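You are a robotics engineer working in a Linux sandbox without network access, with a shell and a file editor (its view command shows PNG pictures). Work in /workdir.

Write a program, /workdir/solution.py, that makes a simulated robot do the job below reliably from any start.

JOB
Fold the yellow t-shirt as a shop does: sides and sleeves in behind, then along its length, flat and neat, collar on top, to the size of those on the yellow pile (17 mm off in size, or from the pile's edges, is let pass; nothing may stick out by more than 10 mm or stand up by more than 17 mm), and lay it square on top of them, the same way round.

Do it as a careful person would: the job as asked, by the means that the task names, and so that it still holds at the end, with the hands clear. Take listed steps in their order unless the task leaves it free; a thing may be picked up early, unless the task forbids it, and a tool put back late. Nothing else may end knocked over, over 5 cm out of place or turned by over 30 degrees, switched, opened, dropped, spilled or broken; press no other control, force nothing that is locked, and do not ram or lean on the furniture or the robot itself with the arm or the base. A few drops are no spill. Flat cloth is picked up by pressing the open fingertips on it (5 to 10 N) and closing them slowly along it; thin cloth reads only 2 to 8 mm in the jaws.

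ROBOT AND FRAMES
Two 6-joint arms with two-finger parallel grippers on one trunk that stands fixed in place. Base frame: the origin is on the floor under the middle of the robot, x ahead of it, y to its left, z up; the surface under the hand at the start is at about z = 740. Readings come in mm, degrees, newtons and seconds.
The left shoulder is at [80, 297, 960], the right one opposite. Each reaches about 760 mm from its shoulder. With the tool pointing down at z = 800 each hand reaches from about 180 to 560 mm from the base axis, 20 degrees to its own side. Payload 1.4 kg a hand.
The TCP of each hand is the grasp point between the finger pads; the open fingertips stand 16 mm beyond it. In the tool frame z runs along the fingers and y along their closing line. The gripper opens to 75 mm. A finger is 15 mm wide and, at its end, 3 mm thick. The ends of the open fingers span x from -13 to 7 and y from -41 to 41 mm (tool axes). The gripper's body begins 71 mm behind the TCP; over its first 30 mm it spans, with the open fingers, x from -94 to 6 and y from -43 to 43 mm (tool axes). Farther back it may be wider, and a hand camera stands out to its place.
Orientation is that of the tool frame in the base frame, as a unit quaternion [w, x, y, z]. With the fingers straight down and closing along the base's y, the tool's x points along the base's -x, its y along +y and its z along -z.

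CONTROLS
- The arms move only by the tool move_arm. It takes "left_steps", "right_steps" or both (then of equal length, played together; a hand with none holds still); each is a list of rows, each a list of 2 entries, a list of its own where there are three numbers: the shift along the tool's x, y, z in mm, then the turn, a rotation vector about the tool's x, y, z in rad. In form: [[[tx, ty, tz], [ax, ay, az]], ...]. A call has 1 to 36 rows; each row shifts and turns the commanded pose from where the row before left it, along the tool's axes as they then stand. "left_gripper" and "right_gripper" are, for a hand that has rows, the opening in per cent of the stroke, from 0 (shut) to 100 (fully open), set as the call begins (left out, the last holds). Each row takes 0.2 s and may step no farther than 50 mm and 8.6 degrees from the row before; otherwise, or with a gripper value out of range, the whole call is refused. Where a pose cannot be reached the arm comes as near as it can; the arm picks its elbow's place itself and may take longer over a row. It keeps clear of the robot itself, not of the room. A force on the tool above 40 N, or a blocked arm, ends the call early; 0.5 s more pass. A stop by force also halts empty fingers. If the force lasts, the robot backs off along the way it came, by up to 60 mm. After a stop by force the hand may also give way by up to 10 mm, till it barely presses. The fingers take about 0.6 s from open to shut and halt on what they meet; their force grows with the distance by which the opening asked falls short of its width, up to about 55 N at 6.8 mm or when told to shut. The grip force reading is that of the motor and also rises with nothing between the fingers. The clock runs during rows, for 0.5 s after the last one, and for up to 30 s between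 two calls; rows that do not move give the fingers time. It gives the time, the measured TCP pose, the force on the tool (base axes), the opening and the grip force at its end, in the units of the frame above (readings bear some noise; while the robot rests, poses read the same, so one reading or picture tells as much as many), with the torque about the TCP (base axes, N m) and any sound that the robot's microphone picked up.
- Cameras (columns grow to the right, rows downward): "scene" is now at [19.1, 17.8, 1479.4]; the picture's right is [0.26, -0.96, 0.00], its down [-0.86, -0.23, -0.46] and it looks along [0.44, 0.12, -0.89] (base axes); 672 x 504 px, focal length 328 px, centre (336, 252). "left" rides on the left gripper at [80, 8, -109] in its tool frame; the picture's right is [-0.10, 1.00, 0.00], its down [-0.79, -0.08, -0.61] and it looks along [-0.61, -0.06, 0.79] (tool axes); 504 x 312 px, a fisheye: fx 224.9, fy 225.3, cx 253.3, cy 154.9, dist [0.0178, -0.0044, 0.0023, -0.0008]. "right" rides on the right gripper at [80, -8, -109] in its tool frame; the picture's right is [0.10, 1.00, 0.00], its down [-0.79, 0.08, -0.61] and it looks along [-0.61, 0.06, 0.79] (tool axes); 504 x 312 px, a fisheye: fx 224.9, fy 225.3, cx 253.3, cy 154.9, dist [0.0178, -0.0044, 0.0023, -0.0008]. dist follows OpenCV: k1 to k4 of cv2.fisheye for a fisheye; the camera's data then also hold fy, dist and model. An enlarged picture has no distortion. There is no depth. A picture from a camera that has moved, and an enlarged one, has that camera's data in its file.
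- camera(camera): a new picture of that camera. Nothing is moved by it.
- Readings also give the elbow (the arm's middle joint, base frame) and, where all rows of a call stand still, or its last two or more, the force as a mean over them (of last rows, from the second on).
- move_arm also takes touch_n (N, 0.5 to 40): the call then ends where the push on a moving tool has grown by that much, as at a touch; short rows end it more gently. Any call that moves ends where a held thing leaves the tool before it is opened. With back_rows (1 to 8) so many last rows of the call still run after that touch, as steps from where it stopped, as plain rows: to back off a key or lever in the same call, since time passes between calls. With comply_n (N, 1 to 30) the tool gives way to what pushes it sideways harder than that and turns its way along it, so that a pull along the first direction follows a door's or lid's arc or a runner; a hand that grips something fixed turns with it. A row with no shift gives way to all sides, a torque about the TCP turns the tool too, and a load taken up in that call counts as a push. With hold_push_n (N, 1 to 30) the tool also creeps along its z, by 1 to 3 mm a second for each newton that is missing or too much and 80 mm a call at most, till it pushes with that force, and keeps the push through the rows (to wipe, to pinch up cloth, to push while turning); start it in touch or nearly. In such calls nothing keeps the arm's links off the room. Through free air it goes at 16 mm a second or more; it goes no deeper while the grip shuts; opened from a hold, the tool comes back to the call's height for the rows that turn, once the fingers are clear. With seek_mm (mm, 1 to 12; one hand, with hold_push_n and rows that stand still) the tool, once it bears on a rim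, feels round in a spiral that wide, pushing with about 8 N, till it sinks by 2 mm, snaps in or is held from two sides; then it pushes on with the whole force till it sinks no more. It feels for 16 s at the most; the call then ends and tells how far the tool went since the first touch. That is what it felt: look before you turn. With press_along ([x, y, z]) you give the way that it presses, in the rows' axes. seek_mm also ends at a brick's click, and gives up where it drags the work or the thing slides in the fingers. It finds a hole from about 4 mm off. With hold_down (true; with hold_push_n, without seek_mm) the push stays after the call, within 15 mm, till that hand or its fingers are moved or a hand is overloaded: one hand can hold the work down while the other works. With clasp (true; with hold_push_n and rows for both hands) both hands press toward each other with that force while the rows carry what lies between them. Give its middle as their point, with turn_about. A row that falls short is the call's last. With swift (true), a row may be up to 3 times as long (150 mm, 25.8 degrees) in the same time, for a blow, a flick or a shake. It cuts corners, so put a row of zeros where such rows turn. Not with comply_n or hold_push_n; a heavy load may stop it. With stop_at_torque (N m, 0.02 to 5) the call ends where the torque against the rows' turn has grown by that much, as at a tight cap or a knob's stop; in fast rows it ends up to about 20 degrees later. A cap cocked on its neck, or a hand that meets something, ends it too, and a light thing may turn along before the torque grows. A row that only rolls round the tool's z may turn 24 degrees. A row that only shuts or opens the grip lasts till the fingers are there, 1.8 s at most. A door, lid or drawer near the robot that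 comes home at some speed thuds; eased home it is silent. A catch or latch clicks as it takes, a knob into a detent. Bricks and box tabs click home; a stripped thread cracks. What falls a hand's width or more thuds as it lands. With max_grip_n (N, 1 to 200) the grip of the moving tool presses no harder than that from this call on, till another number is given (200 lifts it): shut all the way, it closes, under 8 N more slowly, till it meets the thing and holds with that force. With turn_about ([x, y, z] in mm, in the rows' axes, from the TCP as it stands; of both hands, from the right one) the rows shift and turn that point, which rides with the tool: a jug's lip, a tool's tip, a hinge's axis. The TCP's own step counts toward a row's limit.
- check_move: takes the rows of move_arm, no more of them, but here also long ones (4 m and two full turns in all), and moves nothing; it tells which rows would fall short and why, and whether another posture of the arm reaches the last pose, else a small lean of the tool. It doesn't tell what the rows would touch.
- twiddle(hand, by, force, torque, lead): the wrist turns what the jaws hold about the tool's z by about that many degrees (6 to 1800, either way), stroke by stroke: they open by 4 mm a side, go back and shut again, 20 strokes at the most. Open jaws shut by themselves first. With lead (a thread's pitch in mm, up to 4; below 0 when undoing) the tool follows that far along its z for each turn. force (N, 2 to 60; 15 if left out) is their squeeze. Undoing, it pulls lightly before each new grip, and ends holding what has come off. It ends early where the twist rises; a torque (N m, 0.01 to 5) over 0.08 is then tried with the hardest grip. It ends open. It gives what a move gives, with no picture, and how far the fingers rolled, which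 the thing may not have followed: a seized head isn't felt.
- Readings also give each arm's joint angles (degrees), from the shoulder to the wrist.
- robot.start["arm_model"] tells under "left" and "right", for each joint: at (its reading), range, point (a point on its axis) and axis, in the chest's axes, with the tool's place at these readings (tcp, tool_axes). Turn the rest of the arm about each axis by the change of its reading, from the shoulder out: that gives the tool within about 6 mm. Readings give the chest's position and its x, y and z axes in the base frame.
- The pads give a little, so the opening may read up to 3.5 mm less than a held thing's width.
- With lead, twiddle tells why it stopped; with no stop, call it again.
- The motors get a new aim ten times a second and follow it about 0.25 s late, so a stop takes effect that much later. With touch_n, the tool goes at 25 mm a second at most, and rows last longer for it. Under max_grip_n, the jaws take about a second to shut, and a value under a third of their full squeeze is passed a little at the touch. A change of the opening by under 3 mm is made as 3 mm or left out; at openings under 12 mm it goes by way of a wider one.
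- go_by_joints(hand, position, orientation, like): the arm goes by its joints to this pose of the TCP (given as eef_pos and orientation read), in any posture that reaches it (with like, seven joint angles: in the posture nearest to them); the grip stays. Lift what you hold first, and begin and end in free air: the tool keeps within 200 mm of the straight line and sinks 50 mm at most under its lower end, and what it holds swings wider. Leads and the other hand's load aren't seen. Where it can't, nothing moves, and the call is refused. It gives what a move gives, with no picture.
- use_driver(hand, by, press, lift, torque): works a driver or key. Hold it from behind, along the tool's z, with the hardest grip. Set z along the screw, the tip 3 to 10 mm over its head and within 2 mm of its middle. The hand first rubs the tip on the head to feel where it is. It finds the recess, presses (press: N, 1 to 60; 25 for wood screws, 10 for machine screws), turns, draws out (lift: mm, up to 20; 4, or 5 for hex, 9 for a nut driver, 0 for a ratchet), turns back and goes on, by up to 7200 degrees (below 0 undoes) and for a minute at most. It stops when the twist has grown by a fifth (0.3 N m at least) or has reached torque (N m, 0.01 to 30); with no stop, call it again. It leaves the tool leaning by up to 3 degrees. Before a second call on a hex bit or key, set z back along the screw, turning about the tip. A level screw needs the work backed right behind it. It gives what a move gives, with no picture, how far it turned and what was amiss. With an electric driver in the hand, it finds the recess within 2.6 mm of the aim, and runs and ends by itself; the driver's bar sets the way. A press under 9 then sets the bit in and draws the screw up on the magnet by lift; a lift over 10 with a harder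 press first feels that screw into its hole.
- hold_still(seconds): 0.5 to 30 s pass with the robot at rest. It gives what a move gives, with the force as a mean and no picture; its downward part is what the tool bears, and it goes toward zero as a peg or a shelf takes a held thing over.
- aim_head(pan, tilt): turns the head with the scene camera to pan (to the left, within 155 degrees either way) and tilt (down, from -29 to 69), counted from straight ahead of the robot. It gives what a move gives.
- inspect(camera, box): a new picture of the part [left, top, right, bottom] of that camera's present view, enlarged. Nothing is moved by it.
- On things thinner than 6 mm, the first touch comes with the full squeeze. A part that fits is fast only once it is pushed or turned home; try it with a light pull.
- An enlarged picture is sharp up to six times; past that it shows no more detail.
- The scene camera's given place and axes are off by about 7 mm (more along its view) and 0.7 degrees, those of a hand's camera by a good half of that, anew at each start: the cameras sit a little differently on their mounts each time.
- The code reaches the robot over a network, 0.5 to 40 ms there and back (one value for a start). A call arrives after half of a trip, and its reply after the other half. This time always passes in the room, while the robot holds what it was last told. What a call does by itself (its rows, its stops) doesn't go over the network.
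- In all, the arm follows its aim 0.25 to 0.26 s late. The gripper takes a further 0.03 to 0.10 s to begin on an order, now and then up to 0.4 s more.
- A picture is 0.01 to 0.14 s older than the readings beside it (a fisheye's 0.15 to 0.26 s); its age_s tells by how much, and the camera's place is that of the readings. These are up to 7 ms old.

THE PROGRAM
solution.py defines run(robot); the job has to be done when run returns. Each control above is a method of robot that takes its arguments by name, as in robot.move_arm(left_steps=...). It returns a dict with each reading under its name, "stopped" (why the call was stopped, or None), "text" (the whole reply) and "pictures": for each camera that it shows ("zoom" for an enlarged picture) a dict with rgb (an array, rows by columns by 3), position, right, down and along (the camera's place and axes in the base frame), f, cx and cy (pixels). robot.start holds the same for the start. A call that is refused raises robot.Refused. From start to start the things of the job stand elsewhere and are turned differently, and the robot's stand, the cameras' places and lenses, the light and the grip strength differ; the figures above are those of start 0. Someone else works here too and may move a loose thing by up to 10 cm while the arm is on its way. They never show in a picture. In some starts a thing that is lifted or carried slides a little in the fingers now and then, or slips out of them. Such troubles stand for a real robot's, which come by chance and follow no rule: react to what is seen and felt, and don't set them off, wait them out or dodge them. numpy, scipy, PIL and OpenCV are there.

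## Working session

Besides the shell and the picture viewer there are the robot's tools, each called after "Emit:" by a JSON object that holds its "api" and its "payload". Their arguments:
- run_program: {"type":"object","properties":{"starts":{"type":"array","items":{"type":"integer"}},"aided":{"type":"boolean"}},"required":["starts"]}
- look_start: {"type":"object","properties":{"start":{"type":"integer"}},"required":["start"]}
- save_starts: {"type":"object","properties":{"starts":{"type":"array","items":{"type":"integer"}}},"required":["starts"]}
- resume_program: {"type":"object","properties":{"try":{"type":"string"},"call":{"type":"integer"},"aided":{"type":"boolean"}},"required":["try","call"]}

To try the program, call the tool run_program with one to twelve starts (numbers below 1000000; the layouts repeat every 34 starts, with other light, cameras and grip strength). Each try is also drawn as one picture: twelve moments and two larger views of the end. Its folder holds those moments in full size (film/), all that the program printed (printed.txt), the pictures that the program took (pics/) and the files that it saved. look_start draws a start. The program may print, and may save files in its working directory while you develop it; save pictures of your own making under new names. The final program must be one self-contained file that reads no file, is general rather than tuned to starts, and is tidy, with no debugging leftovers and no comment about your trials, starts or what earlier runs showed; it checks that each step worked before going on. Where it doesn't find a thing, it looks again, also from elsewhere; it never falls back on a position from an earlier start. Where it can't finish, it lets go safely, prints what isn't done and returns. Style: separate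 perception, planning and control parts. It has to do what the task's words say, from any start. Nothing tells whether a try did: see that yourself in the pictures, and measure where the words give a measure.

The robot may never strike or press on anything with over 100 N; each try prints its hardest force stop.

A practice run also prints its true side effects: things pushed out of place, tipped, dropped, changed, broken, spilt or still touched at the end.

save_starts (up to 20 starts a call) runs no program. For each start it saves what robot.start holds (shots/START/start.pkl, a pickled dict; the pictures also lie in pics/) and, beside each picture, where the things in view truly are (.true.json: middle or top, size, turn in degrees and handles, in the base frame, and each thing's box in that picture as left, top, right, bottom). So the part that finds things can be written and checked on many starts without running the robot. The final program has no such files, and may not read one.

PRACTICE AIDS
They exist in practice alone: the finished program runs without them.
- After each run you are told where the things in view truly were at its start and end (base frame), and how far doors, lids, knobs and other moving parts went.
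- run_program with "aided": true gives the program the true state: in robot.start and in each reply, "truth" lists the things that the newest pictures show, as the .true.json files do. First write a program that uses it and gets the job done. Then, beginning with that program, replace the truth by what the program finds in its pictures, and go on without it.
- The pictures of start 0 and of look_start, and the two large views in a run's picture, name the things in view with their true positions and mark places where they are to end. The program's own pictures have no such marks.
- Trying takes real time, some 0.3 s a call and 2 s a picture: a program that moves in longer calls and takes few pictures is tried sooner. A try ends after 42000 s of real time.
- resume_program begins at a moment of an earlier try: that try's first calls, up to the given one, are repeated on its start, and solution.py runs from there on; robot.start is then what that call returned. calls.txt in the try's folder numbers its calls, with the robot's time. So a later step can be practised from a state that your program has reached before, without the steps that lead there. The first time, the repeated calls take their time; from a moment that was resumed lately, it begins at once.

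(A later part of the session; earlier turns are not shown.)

```bash
cd /workdir/dev; cat head.py per.py per2.py
```

```text
import copy
from dataclasses import astuple, dataclass, replace

import cv2
import numpy as np
from scipy import ndimage
from scipy.optimize import least_squares
from scipy.spatial import cKDTree
from scipy.spatial.transform import Rotation as Rot

# ---------------------------------------------------------------- perception

TABLE_Z = 740.0
CLOTH_Z = 742.0


class Camera:
    """A picture with its lens and its pose in the base frame."""

    def __init__(self, picture):
        self.rgb = picture["rgb"]
        self.position = np.array(picture["position"], float)
        axes = np.array([picture["right"], picture["down"], picture["along"]], float).T
        self.axes = Rot.from_matrix(axes).as_matrix()
        self.focal = np.array([picture["f"], picture.get("fy", picture["f"])], float)
        self.centre = np.array([picture["cx"], picture["cy"]], float) - 0.5
        self.dist = np.array(picture["dist"]) if picture.get("model") == "fisheye" else None

    def moved(self, change, pivot=None):
        """The camera shifted by change[:3] (mm) and turned by change[3:] (rad) about the pivot."""
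        other = copy.copy(self)
        turn = Rot.from_rotvec(change[3:]).as_matrix()
        pivot = self.position if pivot is None else pivot
        other.position = pivot + turn @ (self.position - pivot) + change[:3]
        other.axes = turn @ self.axes
        return other

    def _bend(self, angle):
        return 1 + sum(k * angle ** (2 * i + 2) for i, k in enumerate(self.dist))

    def project(self, points):
        local = (np.asarray(points, float) - self.position) @ self.axes
        if self.dist is None:
            return self.centre + self.focal * local[..., :2] / local[..., 2:]
        radius = np.linalg.norm(local[..., :2], axis=-1, keepdims=True) + 1e-9
        angle = np.arctan2(radius, local[..., 2:])
        return self.centre + self.focal * local[..., :2] / radius * angle * self._bend(angle)

    def local_rays(self, pixels):
        flat = (np.asarray(pixels, float) - self.centre) / self.focal
        if self.dist is None:
            rays = np.concatenate([flat, np.ones_like(flat[..., :1])], -1)
            return rays / np.linalg.norm(rays, axis=-1, keepdims=True)
        radius = np.linalg.norm(flat, axis=-1, keepdims=True) + 1e-9
        angle = radius
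        for _ in range(5):
            angle = radius / self._bend(angle)
        return np.concatenate([flat / radius * np.sin(angle), np.cos(angle)], -1)

    def hit(self, local_rays, z):
        """Where rays meet the level plane at height z."""
        rays = local_rays @ self.axes.T
        return self.position[:2] + rays[..., :2] * (z - self.position[2]) / np.minimum(rays[..., 2:], -0.02)


def yellowness(rgb):
    """Green against blue with the tone curve undone, so that sun and shade read alike."""
    level = cv2.GaussianBlur(rgb.astype(np.float32), (0, 0), 0.8)
    light = np.log((level + 6) / (268 - level))
    return light[..., 1] - light[..., 2]


class Grid:
    """A view from above: rows run against x, columns against y."""

    def __init__(self, x_range=(60, 960), y_range=(-760, 700), cell=1.5):
        self.x1, self.y1, self.cell = x_range[1], y_range[1], cell
        self.xy = np.stack(np.meshgrid(np.arange(x_range[1], x_range[0], -cell),
                                       np.arange(y_range[1], y_range[0], -cell), indexing="ij"), -1)

    def index(self, xy):
        """(column, row) of base-frame points."""
        xy = np.asarray(xy, float)
        return np.stack([self.y1 - xy[..., 1], self.x1 - xy[..., 0]], -1) / self.cell

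    def point(self, index):
        index = np.asarray(index, float) * self.cell
        return np.stack([self.x1 - index[..., 1], self.y1 - index[..., 0]], -1)

    def render(self, camera, image, z):
        pixels = camera.project(np.dstack([self.xy, np.full(self.xy.shape[:2], z)])).astype(np.float32)
        return cv2.remap(image, pixels[..., 0], pixels[..., 1], cv2.INTER_LINEAR)

    def fill(self, polygon):
        mask = np.zeros(self.xy.shape[:2], np.uint8)
        cv2.fillPoly(mask, [np.round(self.index(polygon) * 16).astype(np.int32)], 1, shift=4)
        return mask

    def sample(self, image, xy):
        at = self.index(xy)
        return ndimage.map_coordinates(image, [at[..., 1], at[..., 0]], order=1, mode="nearest")

    def distance(self, mask):
        """Signed distance (mm) to the edge of the mask, below zero inside."""
        mask = mask.astype(np.uint8)
        outside = cv2.distanceTransform(1 - mask, cv2.DIST_L2, cv2.DIST_MASK_PRECISE)
        inside = cv2.distanceTransform(mask, cv2.DIST_L2, cv2.DIST_MASK_PRECISE)
        return cv2.GaussianBlur((outside - inside + mask - 0.5) * self.cell, (0, 0), 1.0)


def direction(degrees):
    return np.array([np.cos(np.radians(degrees)), np.sin(np.radians(degrees))])


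def bearing(way):
    return float(np.degrees(np.arctan2(way[1], way[0])))


class Frame:
    """A place on the table: u runs from hem to collar, v to the left of that."""

    def __init__(self, origin, angle):
        self.origin, self.angle = np.array(origin, float), float(angle)
        self.u, self.v = direction(angle), direction(angle + 90)

    def at(self, u, v):
        return self.origin + np.multiply.outer(u, self.u) + np.multiply.outer(v, self.v)

    def local(self, xy):
        return (np.asarray(xy) - self.origin) @ np.array([self.u, self.v]).T


# Half the outline of the flat shirt, (u, v) in mm from the middle of the hem.
HALF_OUTLINE = np.array([(0, 164.5), (259, 165), (261, 169), (251, 195), (252, 204), (330, 256), (339, 255),
                         (363, 216), (388, 170), (406, 127), (430, 65), (442, 53), (433, 42), (428, 22), (427, 0)])
OUTLINE = np.vstack([HALF_OUTLINE, HALF_OUTLINE[-2::-1] * (1, -1)])


def cloth_level(yellow, where):
    """The yellowness half way between the table's and the cloth's."""
    values = yellow[where]
    level = 0.8
    for _ in range(3):
        if (values > level).sum() < 50 or (values < level).sum() < 50:
            break
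        level = (np.median(values[values > level]) + np.median(values[values < level])) / 2
    return float(np.clip(level, 0.55, 1.15))


def edge_rays(camera):
    """Rays (camera axes) to the places where cloth meets table, leaving out the dark robot."""
    yellow = yellowness(camera.rgb)
    bright = cv2.GaussianBlur(camera.rgb.max(2).astype(np.float32), (0, 0), 0.8)
    level = cloth_level(yellow, bright > 70)
    cloth = yellow > level
    if not (cloth & (bright > 70)).any():
        return np.zeros((0, 3))
    dark = bright < 0.5 * np.percentile(bright[cloth & (bright > 70)], 25)
    usable = ~ndimage.binary_dilation(dark, iterations=4)
    pixels = []
    for axis, (a, b) in enumerate(((np.s_[:, :-1], np.s_[:, 1:]), (np.s_[:-1], np.s_[1:]))):
        rows, columns = np.nonzero((cloth[a] != cloth[b]) & usable[a])
        found = np.c_[columns, rows].astype(float)
        first, second = yellow[a][rows, columns], yellow[b][rows, columns]
        found[:, axis] += (level - first) / (second - first)
        pixels.append(found)
    return camera.local_rays(np.vstack(pixels))


def register(camera, grid, field, prior, pivot=None, z=CLOTH_Z):
    """Move the camera till the cloth edges that it sees lie on those of the distance field.

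    Returns the move, its covariance, and the share and number of edge points that then agree.
    """
    rays = edge_rays(camera)
    rays = rays[(rays @ camera.axes.T)[:, 2] < -0.15]
    rays = rays[np.abs(grid.sample(field, camera.hit(rays, z))) < 80]
    rays = rays[::max(1, len(rays) // 500)]
    change = np.zeros(6)
    if len(rays) < 30:
        return change, prior, 0.0, 0
    steps = np.diag([0.3] * 3 + [0.001] * 3)
    belief = np.linalg.inv(prior)
    for width in (40, 30, 20, 14, 10, 7, 5, 4, 3, 2.5, 2, 2, 2):
        gap = grid.sample(field, camera.moved(change, pivot).hit(rays, z))
        slope = np.array([(grid.sample(field, camera.moved(change + s, pivot).hit(rays, z)) - gap) / s.sum()
                          for s in steps]).T
        noise = np.maximum(np.linalg.norm(slope[:, 3:], axis=1) / camera.focal[0], 1.0)
        weight = 1 / (1 + (gap / noise / width) ** 2) ** 2 / noise ** 2 / (4 * width ** 2)
        normal = slope.T @ (weight[:, None] * slope) + belief
        change -= np.linalg.solve(normal, slope.T @ (weight * gap) + belief @ change)
    agree = np.abs(gap) < 2.5 * noise
    return change, np.linalg.inv(normal), float(agree.mean()), int(agree.sum())


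def fingertip_pixel(camera, expected):
    """The point of the dark finger near the expected pixel, or None where it doesn't stand out."""
    column, row = np.round(expected).astype(int)
    left, top = column - 24, row - 24
    window = cv2.GaussianBlur(camera.rgb.max(2).astype(np.float32), (0, 0), 0.7)[top:top + 60, left:left + 49]
    finger, ground = np.percentile(window[-15:], 10), np.percentile(window[:8], 10)
    if ground < 1.7 * finger + 10:
        return None
    labels, count = ndimage.label(window < (finger + ground) / 2)
    if not labels[-1].any():
        return None
    rows, columns = np.nonzero(labels == np.bincount(labels[-1])[1:].argmax() + 1)
    point = rows <= rows.min() + 2
    if rows.min() < 3 or point.sum() > 24:
        return None
    return np.array([columns[point].mean() + left, rows.min() + top])


class View:
    """What the scene camera shows of the table, seen from above."""

    def __init__(self, cameras, z=CLOTH_Z):
        self.grid, self.cameras = Grid(), cameras
        self.cloth = self.mask(z)

    def image(self, make, z):
        """One top view from all pictures; later, closer ones lie over earlier ones."""
        merged = None
        for camera in self.cameras:
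            layer = self.grid.render(camera, make(camera.rgb), z)
            seen = self.grid.render(camera, np.ones(camera.rgb.shape[:2], np.float32), z) > 0.999
            if merged is None:
                merged = layer
            merged[seen] = layer[seen]
        return merged

    def mask(self, z):
        """Yellow cloth, as if all of it lay at height z."""
        yellow = self.image(yellowness, z)
        colour = cv2.GaussianBlur(self.image(lambda rgb: rgb.astype(np.float32), z), (0, 0), 2)
        lit = colour.max(2) > 45
        mask = (yellow > cloth_level(yellow, lit)) & lit & (colour[..., 1] > 0.56 * colour[..., 0])
        return ndimage.binary_fill_holes(ndimage.binary_opening(mask, iterations=2))

    def blob(self, near, z=None):
        """The patch of cloth that covers most of the given polygon, or None."""
        labels, _ = ndimage.label(self.cloth if z is None else self.mask(z))
        counts = np.bincount(labels[self.grid.fill(near) > 0], minlength=2)[1:]
        return labels == counts.argmax() + 1 if counts.max() > 500 else None

    def contour(self, mask):
        contours, _ = cv2.findContours(mask.astype(np.uint8), cv2.RETR_EXTERNAL, cv2.CHAIN_APPROX_NONE)
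        return self.grid.point(max(contours, key=len)[:, 0])


def find_flat_shirt(view):
    """The frame of the spread-out shirt and the share of its outline that is seen, by template search."""
    grid, step = view.grid, 4
    coarse = cv2.resize(view.cloth.astype(np.float32), None, fx=1 / step, fy=1 / step, interpolation=cv2.INTER_AREA)
    size = 60
    coarse = cv2.copyMakeBorder(coarse, size, size, size, size, cv2.BORDER_CONSTANT) - 0.5
    best = (-np.inf,)
    for angle in range(-180, 180, 4):
        shape = Frame((0, 0), angle).at(OUTLINE[:, 0] - 220, OUTLINE[:, 1])
        body = np.zeros((2 * size + 1, 2 * size + 1), np.uint8)
        cv2.fillPoly(body, [np.round(size - shape[:, ::-1] / (grid.cell * step)).astype(np.int32)], 1)
        rim = cv2.dilate(body, np.ones((7, 7), np.uint8)) - body
        _, score, _, place = cv2.minMaxLoc(cv2.matchTemplate(coarse, body - rim.astype(np.float32), cv2.TM_CCORR))
        best = max(best, (score, angle, place))
    _, angle, place = best
    middle = grid.point((np.array(place) + 0.5) * step)
    return fit_outline(view, Frame(middle - 220 * direction(angle), angle), OUTLINE)


def fit_outline(view, frame, outline, mask=None):
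    """Shift and turn the frame till the outline lies on the cloth's edge; also gives the share that does."""
    field = view.grid.distance(view.cloth if mask is None else mask)
    points = along_outline(outline, 5)

    def gaps(x):
        return view.grid.sample(field, Frame(x[:2], x[2]).at(*points.T))

    x = np.r_[frame.origin, frame.angle]
    for width in (12, 4):
        x = least_squares(gaps, x, loss="cauchy", f_scale=width, x_scale=[1, 1, 0.2], diff_step=None).x
    return Frame(x[:2], x[2]), float((np.abs(gaps(x)) < 8).mean())


def patch(view, mask, frame, u_range=(-60, 520), v_range=(-300, 300)):
    """The mask resampled in the frame's own axes, a millimetre a cell, with the u and v of its rows and columns."""
    u, v = np.arange(*u_range, dtype=float), np.arange(*v_range, dtype=float)
    return view.grid.sample(mask.astype(np.float32), frame.at(*np.meshgrid(u, v, indexing="ij"))) > 0.5, u, v


def side_edge(view, mask, frame, side, u_range):
    """u and v along the cloth's left (side 1) or right (side -1) edge."""
    cells, u, v = patch(view, mask, frame, u_range)
    rows = cells.any(1)
    return u[rows], side * np.where(cells[rows], side * v, -np.inf).max(1)


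def end_edge(view, mask, frame, end, v_range):
    """v and u along the cloth's collar-side (end 1) or hem-side (end -1) edge."""
    cells, u, v = patch(view, mask, frame, v_range=v_range)
    columns = cells.any(0)
    return v[columns], end * np.where(cells[:, columns].T, end * u, -np.inf).max(1)


def line_fit(x, y):
    """Slope and offset of a line through the points, little swayed by bumps."""
    fit = np.polyfit(x, y, 1)
    for _ in range(5):
        fit = np.polyfit(x, y, 1, w=1 / np.hypot(1, (y - np.polyval(fit, x)) / 3))
    return fit


def square_up(view, mask, frame, length):
    """The frame moved onto a folded piece: u along its side edges, the origin in the middle of its near end."""
    for _ in range(2):
        left, right = (line_fit(*side_edge(view, mask, frame, side, (20, length - 45))) for side in (1, -1))
        slope, offset = (left + right) / 2
        frame = Frame(frame.at(0, offset), frame.angle + np.degrees(np.arctan(slope)))
        frame = Frame(frame.at(np.median(end_edge(view, mask, frame, -1, (-70, 70))[1]), 0), frame.angle)
    return frame


def along_outline(outline, spacing):
    return np.vstack([np.linspace(a, b, max(1, int(np.linalg.norm(b - a) / spacing)), endpoint=False)
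                      for a, b in zip(outline, np.roll(outline, -1, 0))])


def outward_normals(ring, reach):
    tangent = np.roll(ring, -reach, 0) - np.roll(ring, reach, 0)
    area = (ring[:, 0] * np.roll(ring[:, 1], -1) - ring[:, 1] * np.roll(ring[:, 0], -1)).sum()
    return np.sign(area) * tangent[:, ::-1] * (1, -1) / (np.linalg.norm(tangent, axis=1, keepdims=True) + 1e-9)


class Shape:
    """An outline bent smoothly onto the cloth's edge: tells where each point of the pattern has got to."""

    KNOTS = np.array([(u, v) for u in (0, 110, 220, 330, 440) for v in (-260, -130, 0, 130, 260)], float)
    FREEDOM = np.r_[40, 25, 25, [9] * len(KNOTS)]

    def __init__(self, edge, frame, outline):
        self.start, self.weights = frame, np.zeros((len(self.FREEDOM), 2))
        points, edge = along_outline(outline, 5), frame.local(edge)
        edge_normals, basis = outward_normals(edge, 4)[::3], self._basis(points)
        edge = edge[::3]
        for width in (30, 30, 20, 20, 14, 10, 10, 7, 7, 5, 5, 4, 4):
            bent = points + basis @ self.weights
            normals = outward_normals(bent, 1)
            ours, theirs = np.c_[bent, width * normals], np.c_[edge, width * edge_normals]
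            i = np.r_[np.arange(len(bent)), cKDTree(ours).query(theirs)[1]]
            j = np.r_[cKDTree(theirs).query(ours)[1], np.arange(len(edge))]
            gaps = np.linalg.norm(edge[j] - bent[i], axis=1)
            trust = 1 / (1 + (gaps / width) ** 2) / width
            ways = np.vstack([normals[i], 0.15 * normals[i, ::-1] * (1, -1)]) * np.tile(trust, 2)[:, None]
            rows = (np.tile(basis[i], (2, 1))[:, :, None] * ways[:, None]).reshape(len(ways), -1)
            wanted = (np.tile(edge[j] - points[i], (2, 1)) * ways).sum(1)
            self.weights = np.linalg.solve(rows.T @ rows + 4 * np.eye(rows.shape[1]), rows.T @ wanted).reshape(-1, 2)
        self.share = float((gaps < 8).mean())
        self.strain = float(np.abs(self.weights[1:]).max())
        middle = self.at(np.array([0.0, 430.0]), np.zeros(2))
        self.frame = Frame(middle[0], frame.angle + bearing(np.diff(frame.local(middle), axis=0)[0]))

    def _basis(self, points):
        bumps = np.exp(-((points[..., None, :] - self.KNOTS) ** 2).sum(-1) / (2 * 110 ** 2))
        return np.concatenate([np.ones_like(points[..., :1]), (points - (220, 0)) / 200, bumps], -1) * self.FREEDOM

    def at(self, u, v):
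        points = np.stack([u, v], -1).astype(float)
        return self.start.at(*(points + self._basis(points) @ self.weights).T)

PILE_LENGTH, PILE_WIDTH, PILE_Z = 229.0, 189.0, 773.0
# Half the outline of a folded shirt, (u, v) in mm from the middle of its fold.
HALF_FOLDED = np.array([(0, 0), (1, 50), (9, 85), (25, 91), (200, 91), (204, 88), (213, 62), (221, 50), (214, 38), (210, 0)])
FOLDED = np.vstack([HALF_FOLDED, HALF_FOLDED[-2:0:-1] * (1, -1)])


def centred(middle, angle, length):
    return Frame(np.asarray(middle, float) - length / 2 * direction(angle), angle)


def match_outline(grid, evidence, outline, angles):
    """The frame in which the outline holds most of the evidence and has least of it around."""
    step, size, middle = 4, 60, outline[:, 0].max() / 2
    coarse = cv2.resize(evidence.astype(np.float32), None, fx=1 / step, fy=1 / step, interpolation=cv2.INTER_AREA)
    coarse = cv2.copyMakeBorder(coarse, size, size, size, size, cv2.BORDER_CONSTANT, value=-0.5)
    best = (-np.inf,)
    for angle in angles:
        shape = Frame((0, 0), angle).at(outline[:, 0] - middle, outline[:, 1])
        body = np.zeros((2 * size + 1, 2 * size + 1), np.uint8)
        cv2.fillPoly(body, [np.round(size - shape[:, ::-1] / (grid.cell * step)).astype(np.int32)], 1)
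        rim = cv2.dilate(body, np.ones((7, 7), np.uint8)) - body
        _, score, _, place = cv2.minMaxLoc(cv2.matchTemplate(coarse, body - rim.astype(np.float32), cv2.TM_CCORR))
        best = max(best, (score, angle, place))
    _, angle, place = best
    return centred(grid.point((np.array(place) + 0.5) * step), angle, 2 * middle)


def seen_at(camera, xy, z, plane):
    """Where points at height z appear in a top view that is drawn for the height of the plane."""
    foot, height = camera.position[:2], camera.position[2]
    return foot + (xy - foot) * (height - plane) / (height - z)


def find_pile(view, shirt):
    """The frame of the pile's top shirt and the share of its outline that is seen; the shirt's polygon is left out."""
    grid, camera, top = view.grid, view.cameras[-1], PILE_Z - 5
    mask = view.mask(top)
    unknown = cv2.dilate(grid.fill(seen_at(camera, shirt, CLOTH_Z, top)), np.ones((9, 9), np.uint8)) > 0
    unknown |= grid.fill(seen_at(camera, PLATE_TOP, PLATE[1, 2], top)) > 0
    frame = match_outline(grid, np.where(unknown, -0.1, mask - 0.5), FOLDED, range(-90, 90, 4))
    field, points = grid.distance(mask & ~unknown), along_outline(FOLDED, 4)
    facing = ((camera.position[:2] - frame.at(*points.T)) * (outward_normals(points, 3) @ [frame.u, frame.v])).sum(1) > 0
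    clear = grid.sample(grid.distance(unknown), frame.at(*points.T)) > 20

    def gaps(x):
        edge = Frame(x[:2], x[2]).at(*points.T)
        edge[facing] = seen_at(camera, edge[facing], TABLE_Z + 4, top)
        return (grid.sample(field, edge) * np.where(facing, 0.3, 1.0))[clear]

    x = np.r_[frame.origin, frame.angle]
    for width in (12, 3):
        x = least_squares(gaps, x, loss="cauchy", f_scale=width, x_scale=[1, 1, 0.4]).x
    return Frame(x[:2], x[2]), float((np.abs(gaps(x)) < 6).mean())


PLATE_TOP = np.array([(-120, -415), (163, -415), (163, 415), (-120, 415)], float)
```

```bash
cd /workdir/dev; cat kin.py ctl.py dbg.py
```

```text
# ---------------------------------------------------------------- kinematics

HANDS = ("left", "right")
OTHER = {"left": "right", "right": "left"}
UP = np.array([0.0, 0.0, 1.0])
TIP = np.array([-2.0, 0.0, 16.0])          # middle of the fingers' ends, tool axes
TIP_HALF_WIDTH = 8.0
PLATE = np.array([[-120.0, -415.0, 820.0], [163.0, 415.0, 882.0]])      # the slab that carries the arms
JOINT_LIMITS = np.radians([[-130, 130], [-60, 105], [34, 152], [-81, 81], [12, 168], [-112, 112]])
# Balls (link, x, y, z, radius) that hold an arm: upper arm, forearm, wrist and hand, each in its own axes.
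ARM_BALLS = np.array([[0, 0, 0, 0, 50], [0, 65, 0, 2, 44], [0, 132, 0, 0, 50], [0, 201, 0, 0, 48], [0, 280, 0, 2, 60],
                      [1, 61, 0, 26, 46], [1, 31, 0, 58, 85], [1, 115, 0, 10, 40], [1, 162, 0, 0, 30],
                      [1, 211, 0, 18, 42], [1, 250, 0, -22, 39], [2, 14, 0, -2, 49], [2, 96, 0, 24, 35],
                      [3, 85, 0, -118, 18], [3, 40, 0, -115, 10], [3, -85, 53, -64, 15], [3, -85, -53, -64, 15],
                      [3, -46, 0, -159, 32], [3, -44, 0, -100, 35], [3, -15, 45, -48, 15], [3, -15, -45, -48, 15],
                      [3, -3, 30, 0, 10], [3, -3, -30, 0, 10]])
ARM_GAP = 38.0
# Balls (x, y, z, radius; tool axes) round the camera, the gripper's body and the wrist.
HAND_BALLS = np.array([[80, 0, -109, 27], [40, 0, -115, 12], [-88, 37, -80, 10], [-88, -37, -80, 10],
                       [0, 37, -80, 10], [0, -37, -80, 10], [-44, 0, -140, 45], [-44, 0, -205, 52],
                       [-3, 25, 0, 24], [-3, -25, 0, 24]], float)


def turn_matrix(axis, angle):
    return cv2.Rodrigues(np.asarray(axis, float) * angle)[0]


def quaternion_matrix(q):
    return Rot.from_quat([q[1], q[2], q[3], q[0]]).as_matrix()


def cross(a, b):
    return a[..., [1, 2, 0]] * b[..., [2, 0, 1]] - a[..., [2, 0, 1]] * b[..., [1, 2, 0]]


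def ball_gaps(a, b):
    return np.linalg.norm(a[:, None] - b[None], axis=2) - ARM_BALLS[:, 4, None] - ARM_BALLS[:, 4]


@dataclass
class Goal:
    """Where the fingertips are to be, and how the hand should stand (degrees).

    The jaws close across the heading. Lean points the fingers along the heading, tilt points them to its left.
    Slack 0 holds tilt and heading fast, slack 1 lets them yield to the reach; the lean always yields.
    """
    tip: np.ndarray
    heading: float
    lean: float = 0.0
    tilt: float = 0.0
    slack: float = 0.0
    floor: float = TABLE_Z

    def toward(self, other, share):
        return Goal(*(a + (b - a) * share for a, b in zip(astuple(self), astuple(other))))

    def but(self, shift=(0, 0, 0), **changes):
        return replace(self, tip=self.tip + np.asarray(shift, float), **changes)


class Chain:
    """One arm's joints and links."""

    JOINTS = [0, 1, 3, 4, 5, 6]

    def __init__(self, start, hand):
        model = start["arm_model"][hand]
        chest_axes, chest = np.array(start["chest axes"]), np.array(start["chest position"])
        self.zero = np.radians(np.array(model["at"])[self.JOINTS])
        self.points = np.array(model["point"])[self.JOINTS] @ chest_axes + chest
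        axes = np.array(model["axis"])[self.JOINTS] @ chest_axes
        self.axes = axes / np.linalg.norm(axes, axis=1, keepdims=True)
        self.tcp = np.array(start[hand + "_eef_pos"], float)
        self.tool = quaternion_matrix(start[hand + "_orientation"])
        self.shift, self.offsets = np.zeros(3), np.zeros(6)
        self.side = 1 if hand == "left" else -1
        self.caution = 0            # raised to keep farther from the joints' ends and from the other arm

    def forward(self, q, shift=0.0):
        """TCP, tool axes, and a point on and the axis of each joint."""
        turn, place, points, axes = np.eye(3), np.zeros(3) + shift, [], []
        for axis, point, angle in zip(self.axes, self.points, q - self.zero):
            points.append(turn @ point + place)
            axes.append(turn @ axis)
            turn = turn @ turn_matrix(axis, angle)
            place = points[-1] - turn @ point
        return turn @ self.tcp + place, turn @ self.tool, np.array(points), np.array(axes)

    def tip(self, q):
        tcp, tool, _, _ = self.forward(q, self.shift)
        return tcp + tool @ TIP - UP * TIP_HALF_WIDTH * abs(tool[2, 0])

    def goal(self, q, near_heading):
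        """The goal that this posture fulfils."""
        tool = self.forward(q)[1]
        heading = np.degrees(np.arctan2(-tool[0, 1], tool[1, 1]))
        heading = near_heading + (heading - near_heading + 180) % 360 - 180
        return Goal(self.tip(q), heading, np.degrees(np.arctan2(-tool[2, 0], -tool[2, 2])),
                    np.degrees(np.arcsin(tool[2, 1])))

    def balls(self, q):
        """Centres of the ARM_BALLS, as the robot itself reckons them."""
        tcp, tool, points, axes = self.forward(q - self.offsets)
        along = np.diff(points[1:5], axis=0)
        along /= np.linalg.norm(along, axis=1, keepdims=True)
        frames = np.r_[np.stack([along, np.tile(axes[1], (3, 1)), cross(along, axes[1])], -1), [tool]]
        link = ARM_BALLS[:, 0]
        return np.r_[points[1:4], [tcp]][link] + np.einsum("kij,kj->ki", frames[link], ARM_BALLS[:, 1:4])

    def _errors(self, q, goal, other):
        """Weighted misses of the goal, of the joint limits and of the clearances, and their slopes."""
        tcp, tool, points, axes = self.forward(q, self.shift)
        ahead, left = np.r_[direction(goal.heading), 0], np.r_[direction(goal.heading + 90), 0]
        end = tcp + tool @ TIP
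        misses = [(end - UP * TIP_HALF_WIDTH * abs(tool[2, 0]) - goal.tip) / 0.3]
        slopes = [cross(axes, end - points).T / 0.3]
        tilt, lean = np.radians(goal.tilt), np.radians(goal.lean)
        upright = UP * np.cos(tilt) - left * np.sin(tilt)
        beside = ahead * np.cos(lean) + upright * np.sin(lean)
        for axis, normal, give in ((tool[:, 1], upright, 0.7 + 14 * goal.slack), (tool[:, 1], ahead, 3 + 12 * goal.slack),
                                   (tool[:, 2], beside, 15)):
            misses.append([axis @ normal / np.radians(give)])
            slopes.append([cross(axes, axis) @ normal / np.radians(give)])
        beyond = q - self.offsets - np.clip(q - self.offsets, *(JOINT_LIMITS + self.caution * np.radians([3, -3])).T)
        misses.append(beyond / 0.005)
        slopes.append(np.diag(beyond != 0) / 0.005)
        centres = tcp + HAND_BALLS[:, :3] @ tool.T
        off_plate = centres - np.clip(centres, *PLATE)
        off_plate[~off_plate.any(1)] = (1e-3, 0, 0)
        span = np.linalg.norm(off_plate, axis=1)
        for centre, (_, _, z, radius), offset, gap in zip(centres, HAND_BALLS, off_plate, span):
            over_floor = centre[2] - goal.floor - radius - 10 if z < 0 else 0.0
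            for room, way in ((over_floor, UP), (gap - radius - 20, offset / gap)):
                if room < 0:
                    misses.append([room])
                    slopes.append([cross(axes, centre - points) @ way])
        if other is not None:
            own = self.balls(q)
            gaps = ball_gaps(own, other) - 12 * self.caution
            for i in np.nonzero(gaps.min(1) < ARM_GAP)[0]:
                way = own[i] - other[gaps[i].argmin()]
                moving = np.arange(6) < (2, 3, 4, 6)[ARM_BALLS[i, 0]]
                misses.append([(gaps[i].min() - ARM_GAP) / 2])
                slopes.append([cross(axes, own[i] - points) @ way / np.linalg.norm(way) * moving / 2])
        return np.concatenate(misses), np.vstack(slopes)

    def guess(self, goal):
        """A rough posture for the goal."""
        base = self.points[0]
        toward = bearing(goal.tip - base)
        roll = (goal.heading - toward + 180) % 360 - 180
        return np.radians([toward * np.sign(self.axes[0, 2]), 35, 95, 40, 90, np.clip(roll, -105, 105) * self.side])

    def solve(self, goal, q=None, other=None):
        """The posture that best meets the goal clear of the other arm's balls, and its miss (under 10 is good)."""
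        q = self.guess(goal) if q is None else q
        misses, slopes = self._errors(q, goal, other)
        damping = 30.0
        for _ in range(60):
            step = -np.linalg.solve(slopes.T @ slopes + damping * np.eye(6), slopes.T @ misses)
            step *= min(1.0, 0.15 / (np.abs(step).max() + 1e-12))
            q = q + step
            misses, slopes = self._errors(q, goal, other)
            if np.abs(step).max() < 3e-4:
                break
            damping *= 1.12
        return q, float(misses @ misses)


def solve_both(chains, goals, postures):
    """Postures for the hands that have goals, clear of each other; the worst miss; and the gap between the arms."""
    postures, misses = dict(postures), {}
    for hand, goal in goals.items():
        postures[hand], misses[hand] = chains[hand].solve(goal, postures.get(hand))
    for _ in range(4):
        balls = {hand: chains[hand].balls(postures[hand]) for hand in HANDS}
        gap = ball_gaps(*balls.values()).min()
        if gap - 12 * chains["left"].caution > ARM_GAP - 4:
            break
        for hand, goal in goals.items():
            free = postures[hand]
            best, misses[hand] = chains[hand].solve(goal, free, balls[OTHER[hand]])
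            postures[hand] = best if len(goals) == 1 or _ > 0 or hand != next(iter(goals)) else (best + free) / 2
            balls[hand] = chains[hand].balls(postures[hand])
    return postures, max(misses.values()), float(ball_gaps(*balls.values()).min())

# ---------------------------------------------------------------- control

FRICTION = np.radians([0.33, 1.0, 1.15, 1.85, 1.2, 1.5])     # how far each joint trails its command
FINGER_POINT = np.array([5.5, 2.5, 16.0])                     # the finger's point as the hand camera sees it, jaws shut
ROW_MM, ROW_RAD = 48.0, np.radians(8.3)
STROKE = 75.0


class Arm:
    """One arm: what it was told, what it reads, and what the pictures say about its true place."""

    def __init__(self, start, hand):
        self.hand, self.chain = hand, Chain(start, hand)
        # joint offsets (6), base shift (2), camera shift (3) and turn (3) on its mount
        self.errors = np.zeros(14)
        self.doubt = np.diag(np.r_[np.radians([0.9, 1.5, 1.5, 2.2, 1.6, 2.3]), 6, 6, 4, 4, 5, [0.006] * 3] ** 2)
        self.seen_at = None
        self.read(start)
        self.command, self.lead, self.goal = self.pose, np.zeros(6), self.chain.goal(self.q, 0.0)

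    def read(self, reply):
        self.joints = np.radians(np.array(reply[self.hand + "_joint angles"])[Chain.JOINTS])
        self.pose = np.array(reply[self.hand + "_eef_pos"]), quaternion_matrix(reply[self.hand + "_orientation"])
        self.force = np.array(reply[self.hand + "_contact_force"])
        self.opening = reply[self.hand + "_opening"]

    @property
    def q(self):
        """The joints as they truly stand."""
        return self.joints + self.errors[:6]

    @property
    def tip(self):
        return self.chain.tip(self.q)

    def friction(self, q):
        """The friction grows at the shoulder with the reach."""
        reach = np.linalg.norm((self.chain.tip(q) - self.chain.points[0])[:2])
        return FRICTION * np.r_[1, 1 + 0.0027 * max(reach - 200, 0), 1 + 0.0004 * max(reach - 200, 0), 1, 1, 1]

    def commands(self, postures):
        """Poses to command so that the joints, for all their friction, pass through these true postures."""
        now, lead, poses, told = self.q, self.lead, [], []
        for q in postures:
            way, band = q - now, self.friction(q)
            moves = np.abs(way) > np.radians(0.13)
            keeps = (lead * way > 0) & (np.abs(lead) > 0.6 * band) & (np.abs(lead) < 1.6 * band) & (len(postures) <= 4)
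            lead = np.where(moves & ~keeps, np.sign(way) * band, lead)
            now = np.where(moves, q, now)
            told.append(now - self.errors[:6] + lead)
            poses.append(self.chain.forward(told[-1])[:2])
        return poses, told

    def halted(self):
        """A stop has made the measured pose the commanded one."""
        self.command, self.lead = self.pose, np.zeros(6)
        self.goal = replace(self.chain.goal(self.q, self.goal.heading), slack=self.goal.slack)

    def _camera_at(self, camera, errors):
        """The hand camera's true pose if the arm had these errors."""
        read_tcp, read_tool, _, _ = self.chain.forward(self.joints)
        tcp, tool, _, _ = self.chain.forward(self.joints + errors[:6], np.r_[errors[6:8], 0])
        true = copy.copy(camera)
        true.position = tcp + tool @ (read_tool.T @ (camera.position - read_tcp) + errors[8:11])
        true.axes = tool @ Rot.from_rotvec(errors[11:]).as_matrix() @ read_tool.T @ camera.axes
        return true

    def true_camera(self, camera):
        return self._camera_at(camera, self.errors)

    def _slopes(self, measure):
        steps = np.diag(np.sqrt(np.diag(self.doubt)) * 0.01)
        here = measure(self.errors)
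        return here, np.array([(measure(self.errors + s) - here) / s.sum() for s in steps]).T

    def _accept(self, errors, doubt):
        self.errors, self.doubt = errors, (doubt + doubt.T) / 2
        self.chain.shift, self.chain.offsets = np.r_[errors[6:8], 0], errors[:6]

    def learn_fingers(self, camera):
        """Where the camera sits on its mount, from where it sees the empty fingers' points."""
        for side in (-1, 1):
            point = (FINGER_POINT + (0, self.opening / 2, 0)) * (1, side, 1)

            def pixel(errors):
                tcp, tool, _, _ = self.chain.forward(self.joints + errors[:6], np.r_[errors[6:8], 0])
                return self._camera_at(camera, errors).project(tcp + tool @ point)

            expected, slopes = self._slopes(pixel)
            seen = fingertip_pixel(camera, expected)
            spread = slopes @ self.doubt @ slopes.T + 1.5 ** 2 * np.eye(2)
            if seen is not None and (seen - expected) @ np.linalg.solve(spread, seen - expected) < 14:
                gain = self.doubt @ slopes.T @ np.linalg.inv(spread)
                self._accept(self.errors + gain @ (seen - expected), self.doubt - gain @ slopes @ self.doubt)

    def learn_touch(self, z):
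        """The fingertips rest on something at height z."""
        def height(errors):
            return self.chain.tip(self.joints + errors[:6])[2:]

        expected, slopes = self._slopes(height)
        spread = slopes @ self.doubt @ slopes.T + 1.5 ** 2
        gain = self.doubt @ slopes.T / spread
        note(f"  {self.hand} touch: off {expected[0] - z:.1f} sd {np.sqrt(spread[0, 0]):.1f}")
        self._accept(self.errors + gain @ (z - expected), self.doubt - gain @ slopes @ self.doubt)

    def learn_place(self, camera, grid, field, z=CLOTH_Z):
        """Where the arm truly is, from cloth edges that the scene camera has mapped. False if they don't match."""
        if self.seen_at is not None:
            moved = min(np.abs(self.joints - self.seen_at).max() / 0.4, 1.0)
            self.doubt[:6, :6] += np.eye(6) * np.radians(0.08 + 0.25 * moved) ** 2
        self.seen_at = self.joints
        pivot, true = self.tip, self.true_camera(camera)

        def move(errors):
            other = self._camera_at(camera, errors)
            turn = other.axes @ true.axes.T
            return np.r_[other.position - pivot - turn @ (true.position - pivot), Rot.from_matrix(turn).as_rotvec()]

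        _, slopes = self._slopes(move)
        prior = slopes @ self.doubt @ slopes.T
        change, posterior, share, count = register(true, grid, field, prior, pivot, z)
        surprise = change @ np.linalg.solve(prior, change)
        note(f"  {self.hand} sees: change {change[:3].round(1)} {np.degrees(change[3:]).round(1)} share {share:.2f} n {count} surprise {surprise:.0f}")
        if share < 0.45 or count < 80 or surprise > 70:
            return False
        gain = self.doubt @ slopes.T @ np.linalg.inv(prior)
        self._accept(self.errors + gain @ change, self.doubt - gain @ (prior - posterior) @ gain.T)
        return True


class Motion:
    """Moves both arms together along planned postures."""

    def __init__(self, robot):
        self.robot = robot
        self.arms = {hand: Arm(robot.start, hand) for hand in HANDS}
        self.chains = {hand: arm.chain for hand, arm in self.arms.items()}
        self.stopped, self.fell_short = None, False

    def _read(self, reply):
        for arm in self.arms.values():
            arm.read(reply)
        self.reply = reply

    def _call(self, rows, opening=None, **options):
        for hand in rows:
            options[hand + "_steps"] = rows[hand]
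            if opening is not None:
                options[hand + "_gripper"] = 100 * opening / STROKE
        self._read(self.robot.move_arm(**options))
        self.stopped = self.reply["stopped"]
        if self.stopped:
            note(f"  STOP {self.stopped}")
            for hand in rows:
                self.arms[hand].halted()

    def _find_command(self, hands):
        """After a row fell short the commanded pose is unknown; a stop at the slightest push makes it the measured one."""
        for way in (1, -1, 1):
            self._call({hand: [[(self.arms[hand].pose[1].T @ UP * way * 6).tolist(), [0, 0, 0]]] * 3 for hand in hands},
                       touch_n=0.5)
            if self.stopped:
                return
        for hand in hands:
            self.arms[hand].halted()

    def follow(self, postures, opening=None, rest=0):
        """Play lists of true postures, one a row; opening is in mm. Gives the reason if it ended early."""
        count = max(len(way) for way in postures.values()) + rest
        plans = {hand: self.arms[hand].commands(list(way) + [way[-1]] * (count - len(way))) for hand, way in postures.items()}
        rows, last = [], {hand: self.arms[hand].command for hand in plans}
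        for i in range(count):
            steps = {hand: (poses[i][0] - last[hand][0], Rot.from_matrix(last[hand][1].T @ poses[i][1]).as_rotvec())
                     for hand, (poses, _) in plans.items()}
            parts = int(max(max(np.linalg.norm(s) / ROW_MM, np.linalg.norm(t) / ROW_RAD) for s, t in steps.values())) + 1
            for _ in range(parts):
                row = {}
                for hand, (shift, turn) in steps.items():
                    place, tool = last[hand]
                    last[hand] = place + shift / parts, tool @ Rot.from_rotvec(turn / parts).as_matrix()
                    row[hand] = [(tool.T @ shift / parts).tolist(), (turn / parts).tolist()], last[hand], plans[hand][1][i]
                rows.append(row)
        for first in range(0, len(rows), 36):
            chunk = rows[first:first + 36]
            self._call({hand: [row[hand][0] for row in chunk] for hand in plans}, opening)
            reason = self.stopped or next((text for key, text in self.reply.items() if "hand out of reach" in key), None)
            self.fell_short = bool(reason and not self.stopped)
            if reason:
                if self.fell_short:
                    note(f"  SHORT {[k[:5] for k in self.reply if 'out of reach' in k]} {reason}")
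                    self._find_command(plans)
                return reason
            for hand in plans:
                _, self.arms[hand].command, told = chunk[-1][hand]
                self.arms[hand].lead = told - self.arms[hand].joints
        return None

    def postures(self):
        return {hand: arm.q for hand, arm in self.arms.items()}

    def glide(self, route, step=25.0, opening=None, rest=0):
        """Move the fingertips through a list of {hand: goal}, in straight lines of `step` mm a row."""
        rows, starts = [], {hand: self.arms[hand].goal for hand in route[0]}
        for ends in route:
            length = max(max(np.linalg.norm(ends[h].tip - starts[h].tip) / step,
                             np.abs(np.subtract(astuple(ends[h])[1:4], astuple(starts[h])[1:4])).max() / 6) for h in ends)
            count = max(1, int(np.ceil(length - 0.05)))
            rows += [{h: starts[h].toward(ends[h], i / count) for h in ends} for i in range(1, count + 1)]
            starts = ends
        for caution in range(3):
            postures, now, worst = {hand: [] for hand in starts}, self.postures(), (0,)
            for chain in self.chains.values():
                chain.caution = caution
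            for row in rows:
                now, miss, gap = solve_both(self.chains, row, now)
                for hand in row:
                    postures[hand].append(now[hand])
                if miss > worst[0]: worst = (miss, gap, " ".join(f"{h[0]} {row[h].tip.round()} q {np.degrees(now[h]).round()}" for h in row))
            if worst[0] > 15: note("  hard goal miss %.0f gap %.0f %s" % worst)
            for hand, goal in starts.items():
                self.arms[hand].goal = goal
            reason = self.follow(postures, opening, rest)
            if not (reason and self.fell_short):
                break
            rows = rows[np.argmin([sum(np.linalg.norm(g.tip - self.arms[h].tip) for h, g in row.items()) for row in rows]):]
        for chain in self.chains.values():
            chain.caution = 0
        return reason

    def clearance(self, postures):
        """The least gap between the two arms in these postures."""
        return ball_gaps(*(arm.chain.balls(postures.get(hand, arm.q)) for hand, arm in self.arms.items())).min()

    def travel(self, goals, opening=None):
        """Swing to the goals together, or one arm after the other where that keeps them farther apart."""
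        ends, _, _ = solve_both(self.chains, goals, {h: q for h, q in self.postures().items() if h not in goals})

        def gap(order):
            at, least = {}, 40.0
            for hands in order:
                for share in np.linspace(0.1, 1, 10):
                    at.update({h: self.arms[h].q + share * (ends[h] - self.arms[h].q) for h in hands})
                    least = min(least, self.clearance(at))
            return least - 5 * len(order)

        order = max([[tuple(goals)]] + ([[("left",), ("right",)], [("right",), ("left",)]] if len(goals) > 1 else []), key=gap)
        if gap(order) < 25: note(f"  travel {order} gap {gap(order):.0f}")
        for hands in order:
            reason = self.swing({hand: ends[hand] for hand in hands}, opening)
            if reason:
                return reason
            for hand in hands:
                self.arms[hand].goal = goals[hand]
        return None

    def swing(self, ends, opening=None, clear=850.0):
        """Go by the joints to these postures, with the empty fingertips kept high on the way."""
        count = 2
        for hand, end in ends.items():
            arm = self.arms[hand]
            poses = [arm.chain.forward(q)[:2] for q in np.linspace(arm.q, end, 9)]
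            count = max(count, *(8 * max(np.linalg.norm(b[0] - a[0]) / 40, Rot.from_matrix(a[1].T @ b[1]).magnitude() / 0.125)
                                 for a, b in zip(poses, poses[1:])))
        count, postures = int(np.ceil(count)), {}
        for hand, end in ends.items():
            arm, way = self.arms[hand], []
            heights = arm.tip[2], arm.chain.tip(end)[2]
            for i, q in enumerate(np.linspace(arm.q, end, count + 1)[1:-1], 1):
                goal = arm.chain.goal(q, 0.0)
                height = min(clear, heights[0] + 25 * i, heights[1] + 25 * (count - i))
                way.append(arm.chain.solve(goal.but(UP * max(height - goal.tip[2], 0), slack=0.3), q)[0])
            postures[hand] = way + [end]
        return self.follow(postures, opening)

    def grip(self, hands, opening, **options):
        """Set the jaws and leave the arms as they are."""
        self._call({hand: [[[0, 0, 0], [0, 0, 0]]] for hand in hands}, opening, **options)
        return self.stopped

import os, time, pickle, json
_T0 = time.time()
START = int(os.getcwd().split("start")[-1].split("_")[0]) if "start" in os.path.basename(os.getcwd()) else 0
VAR = START // 34
np.set_printoptions(precision=1, suppress=True, linewidth=170)
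def note(text):
    with open("log.txt", "a") as f: f.write(text + "\n")
def state(m, tag, hands=("left", "right")):
    s = f"[{tag}] t={m.reply['t']:.1f} real={time.time()-_T0:.0f} gap={m.clearance({}):.0f}"
    for h in hands:
        a = m.arms[h]; g = a.chain.goal(a.q, a.goal.heading)
        s += f"\n    {h[0]} tip={a.tip.round(1)} e={(a.tip-a.goal.tip).round(1)} h/l/t={g.heading:.0f}/{g.lean:.0f}/{g.tilt:.0f} F={a.force} o={a.opening}"
    note(s)
def keep(name, view, frame, polys=(), z=745, u=(-60, 500), v=(-280, 280)):
    U, V = np.meshgrid(np.arange(u[1], u[0], -1.0), np.arange(v[1], v[0], -1.0), indexing="ij")
    px = view.cameras[-1].project(np.dstack([frame.at(U, V), np.full(U.shape, z)])).astype(np.float32)
    im = cv2.remap(view.cameras[-1].rgb, px[..., 0], px[..., 1], cv2.INTER_LINEAR)
    for poly in polys:
        l = frame.local(poly)
        for a, b in zip(l, np.roll(l, -1, 0)):
            for p in np.linspace(a, b, max(2, int(np.linalg.norm(a - b) / 6))): cv2.circle(im, (int(round(v[1] - p[1])), int(round(u[1] - p[0]))), 1, (0, 0, 255), -1)
    cv2.imwrite(f"top_{name}.png", im[..., ::-1])
def rect(frame, u0, u1, half=94.5): return frame.at(np.array([u0, u0, u1, u1], float), np.array([half, -half, -half, half]))
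```

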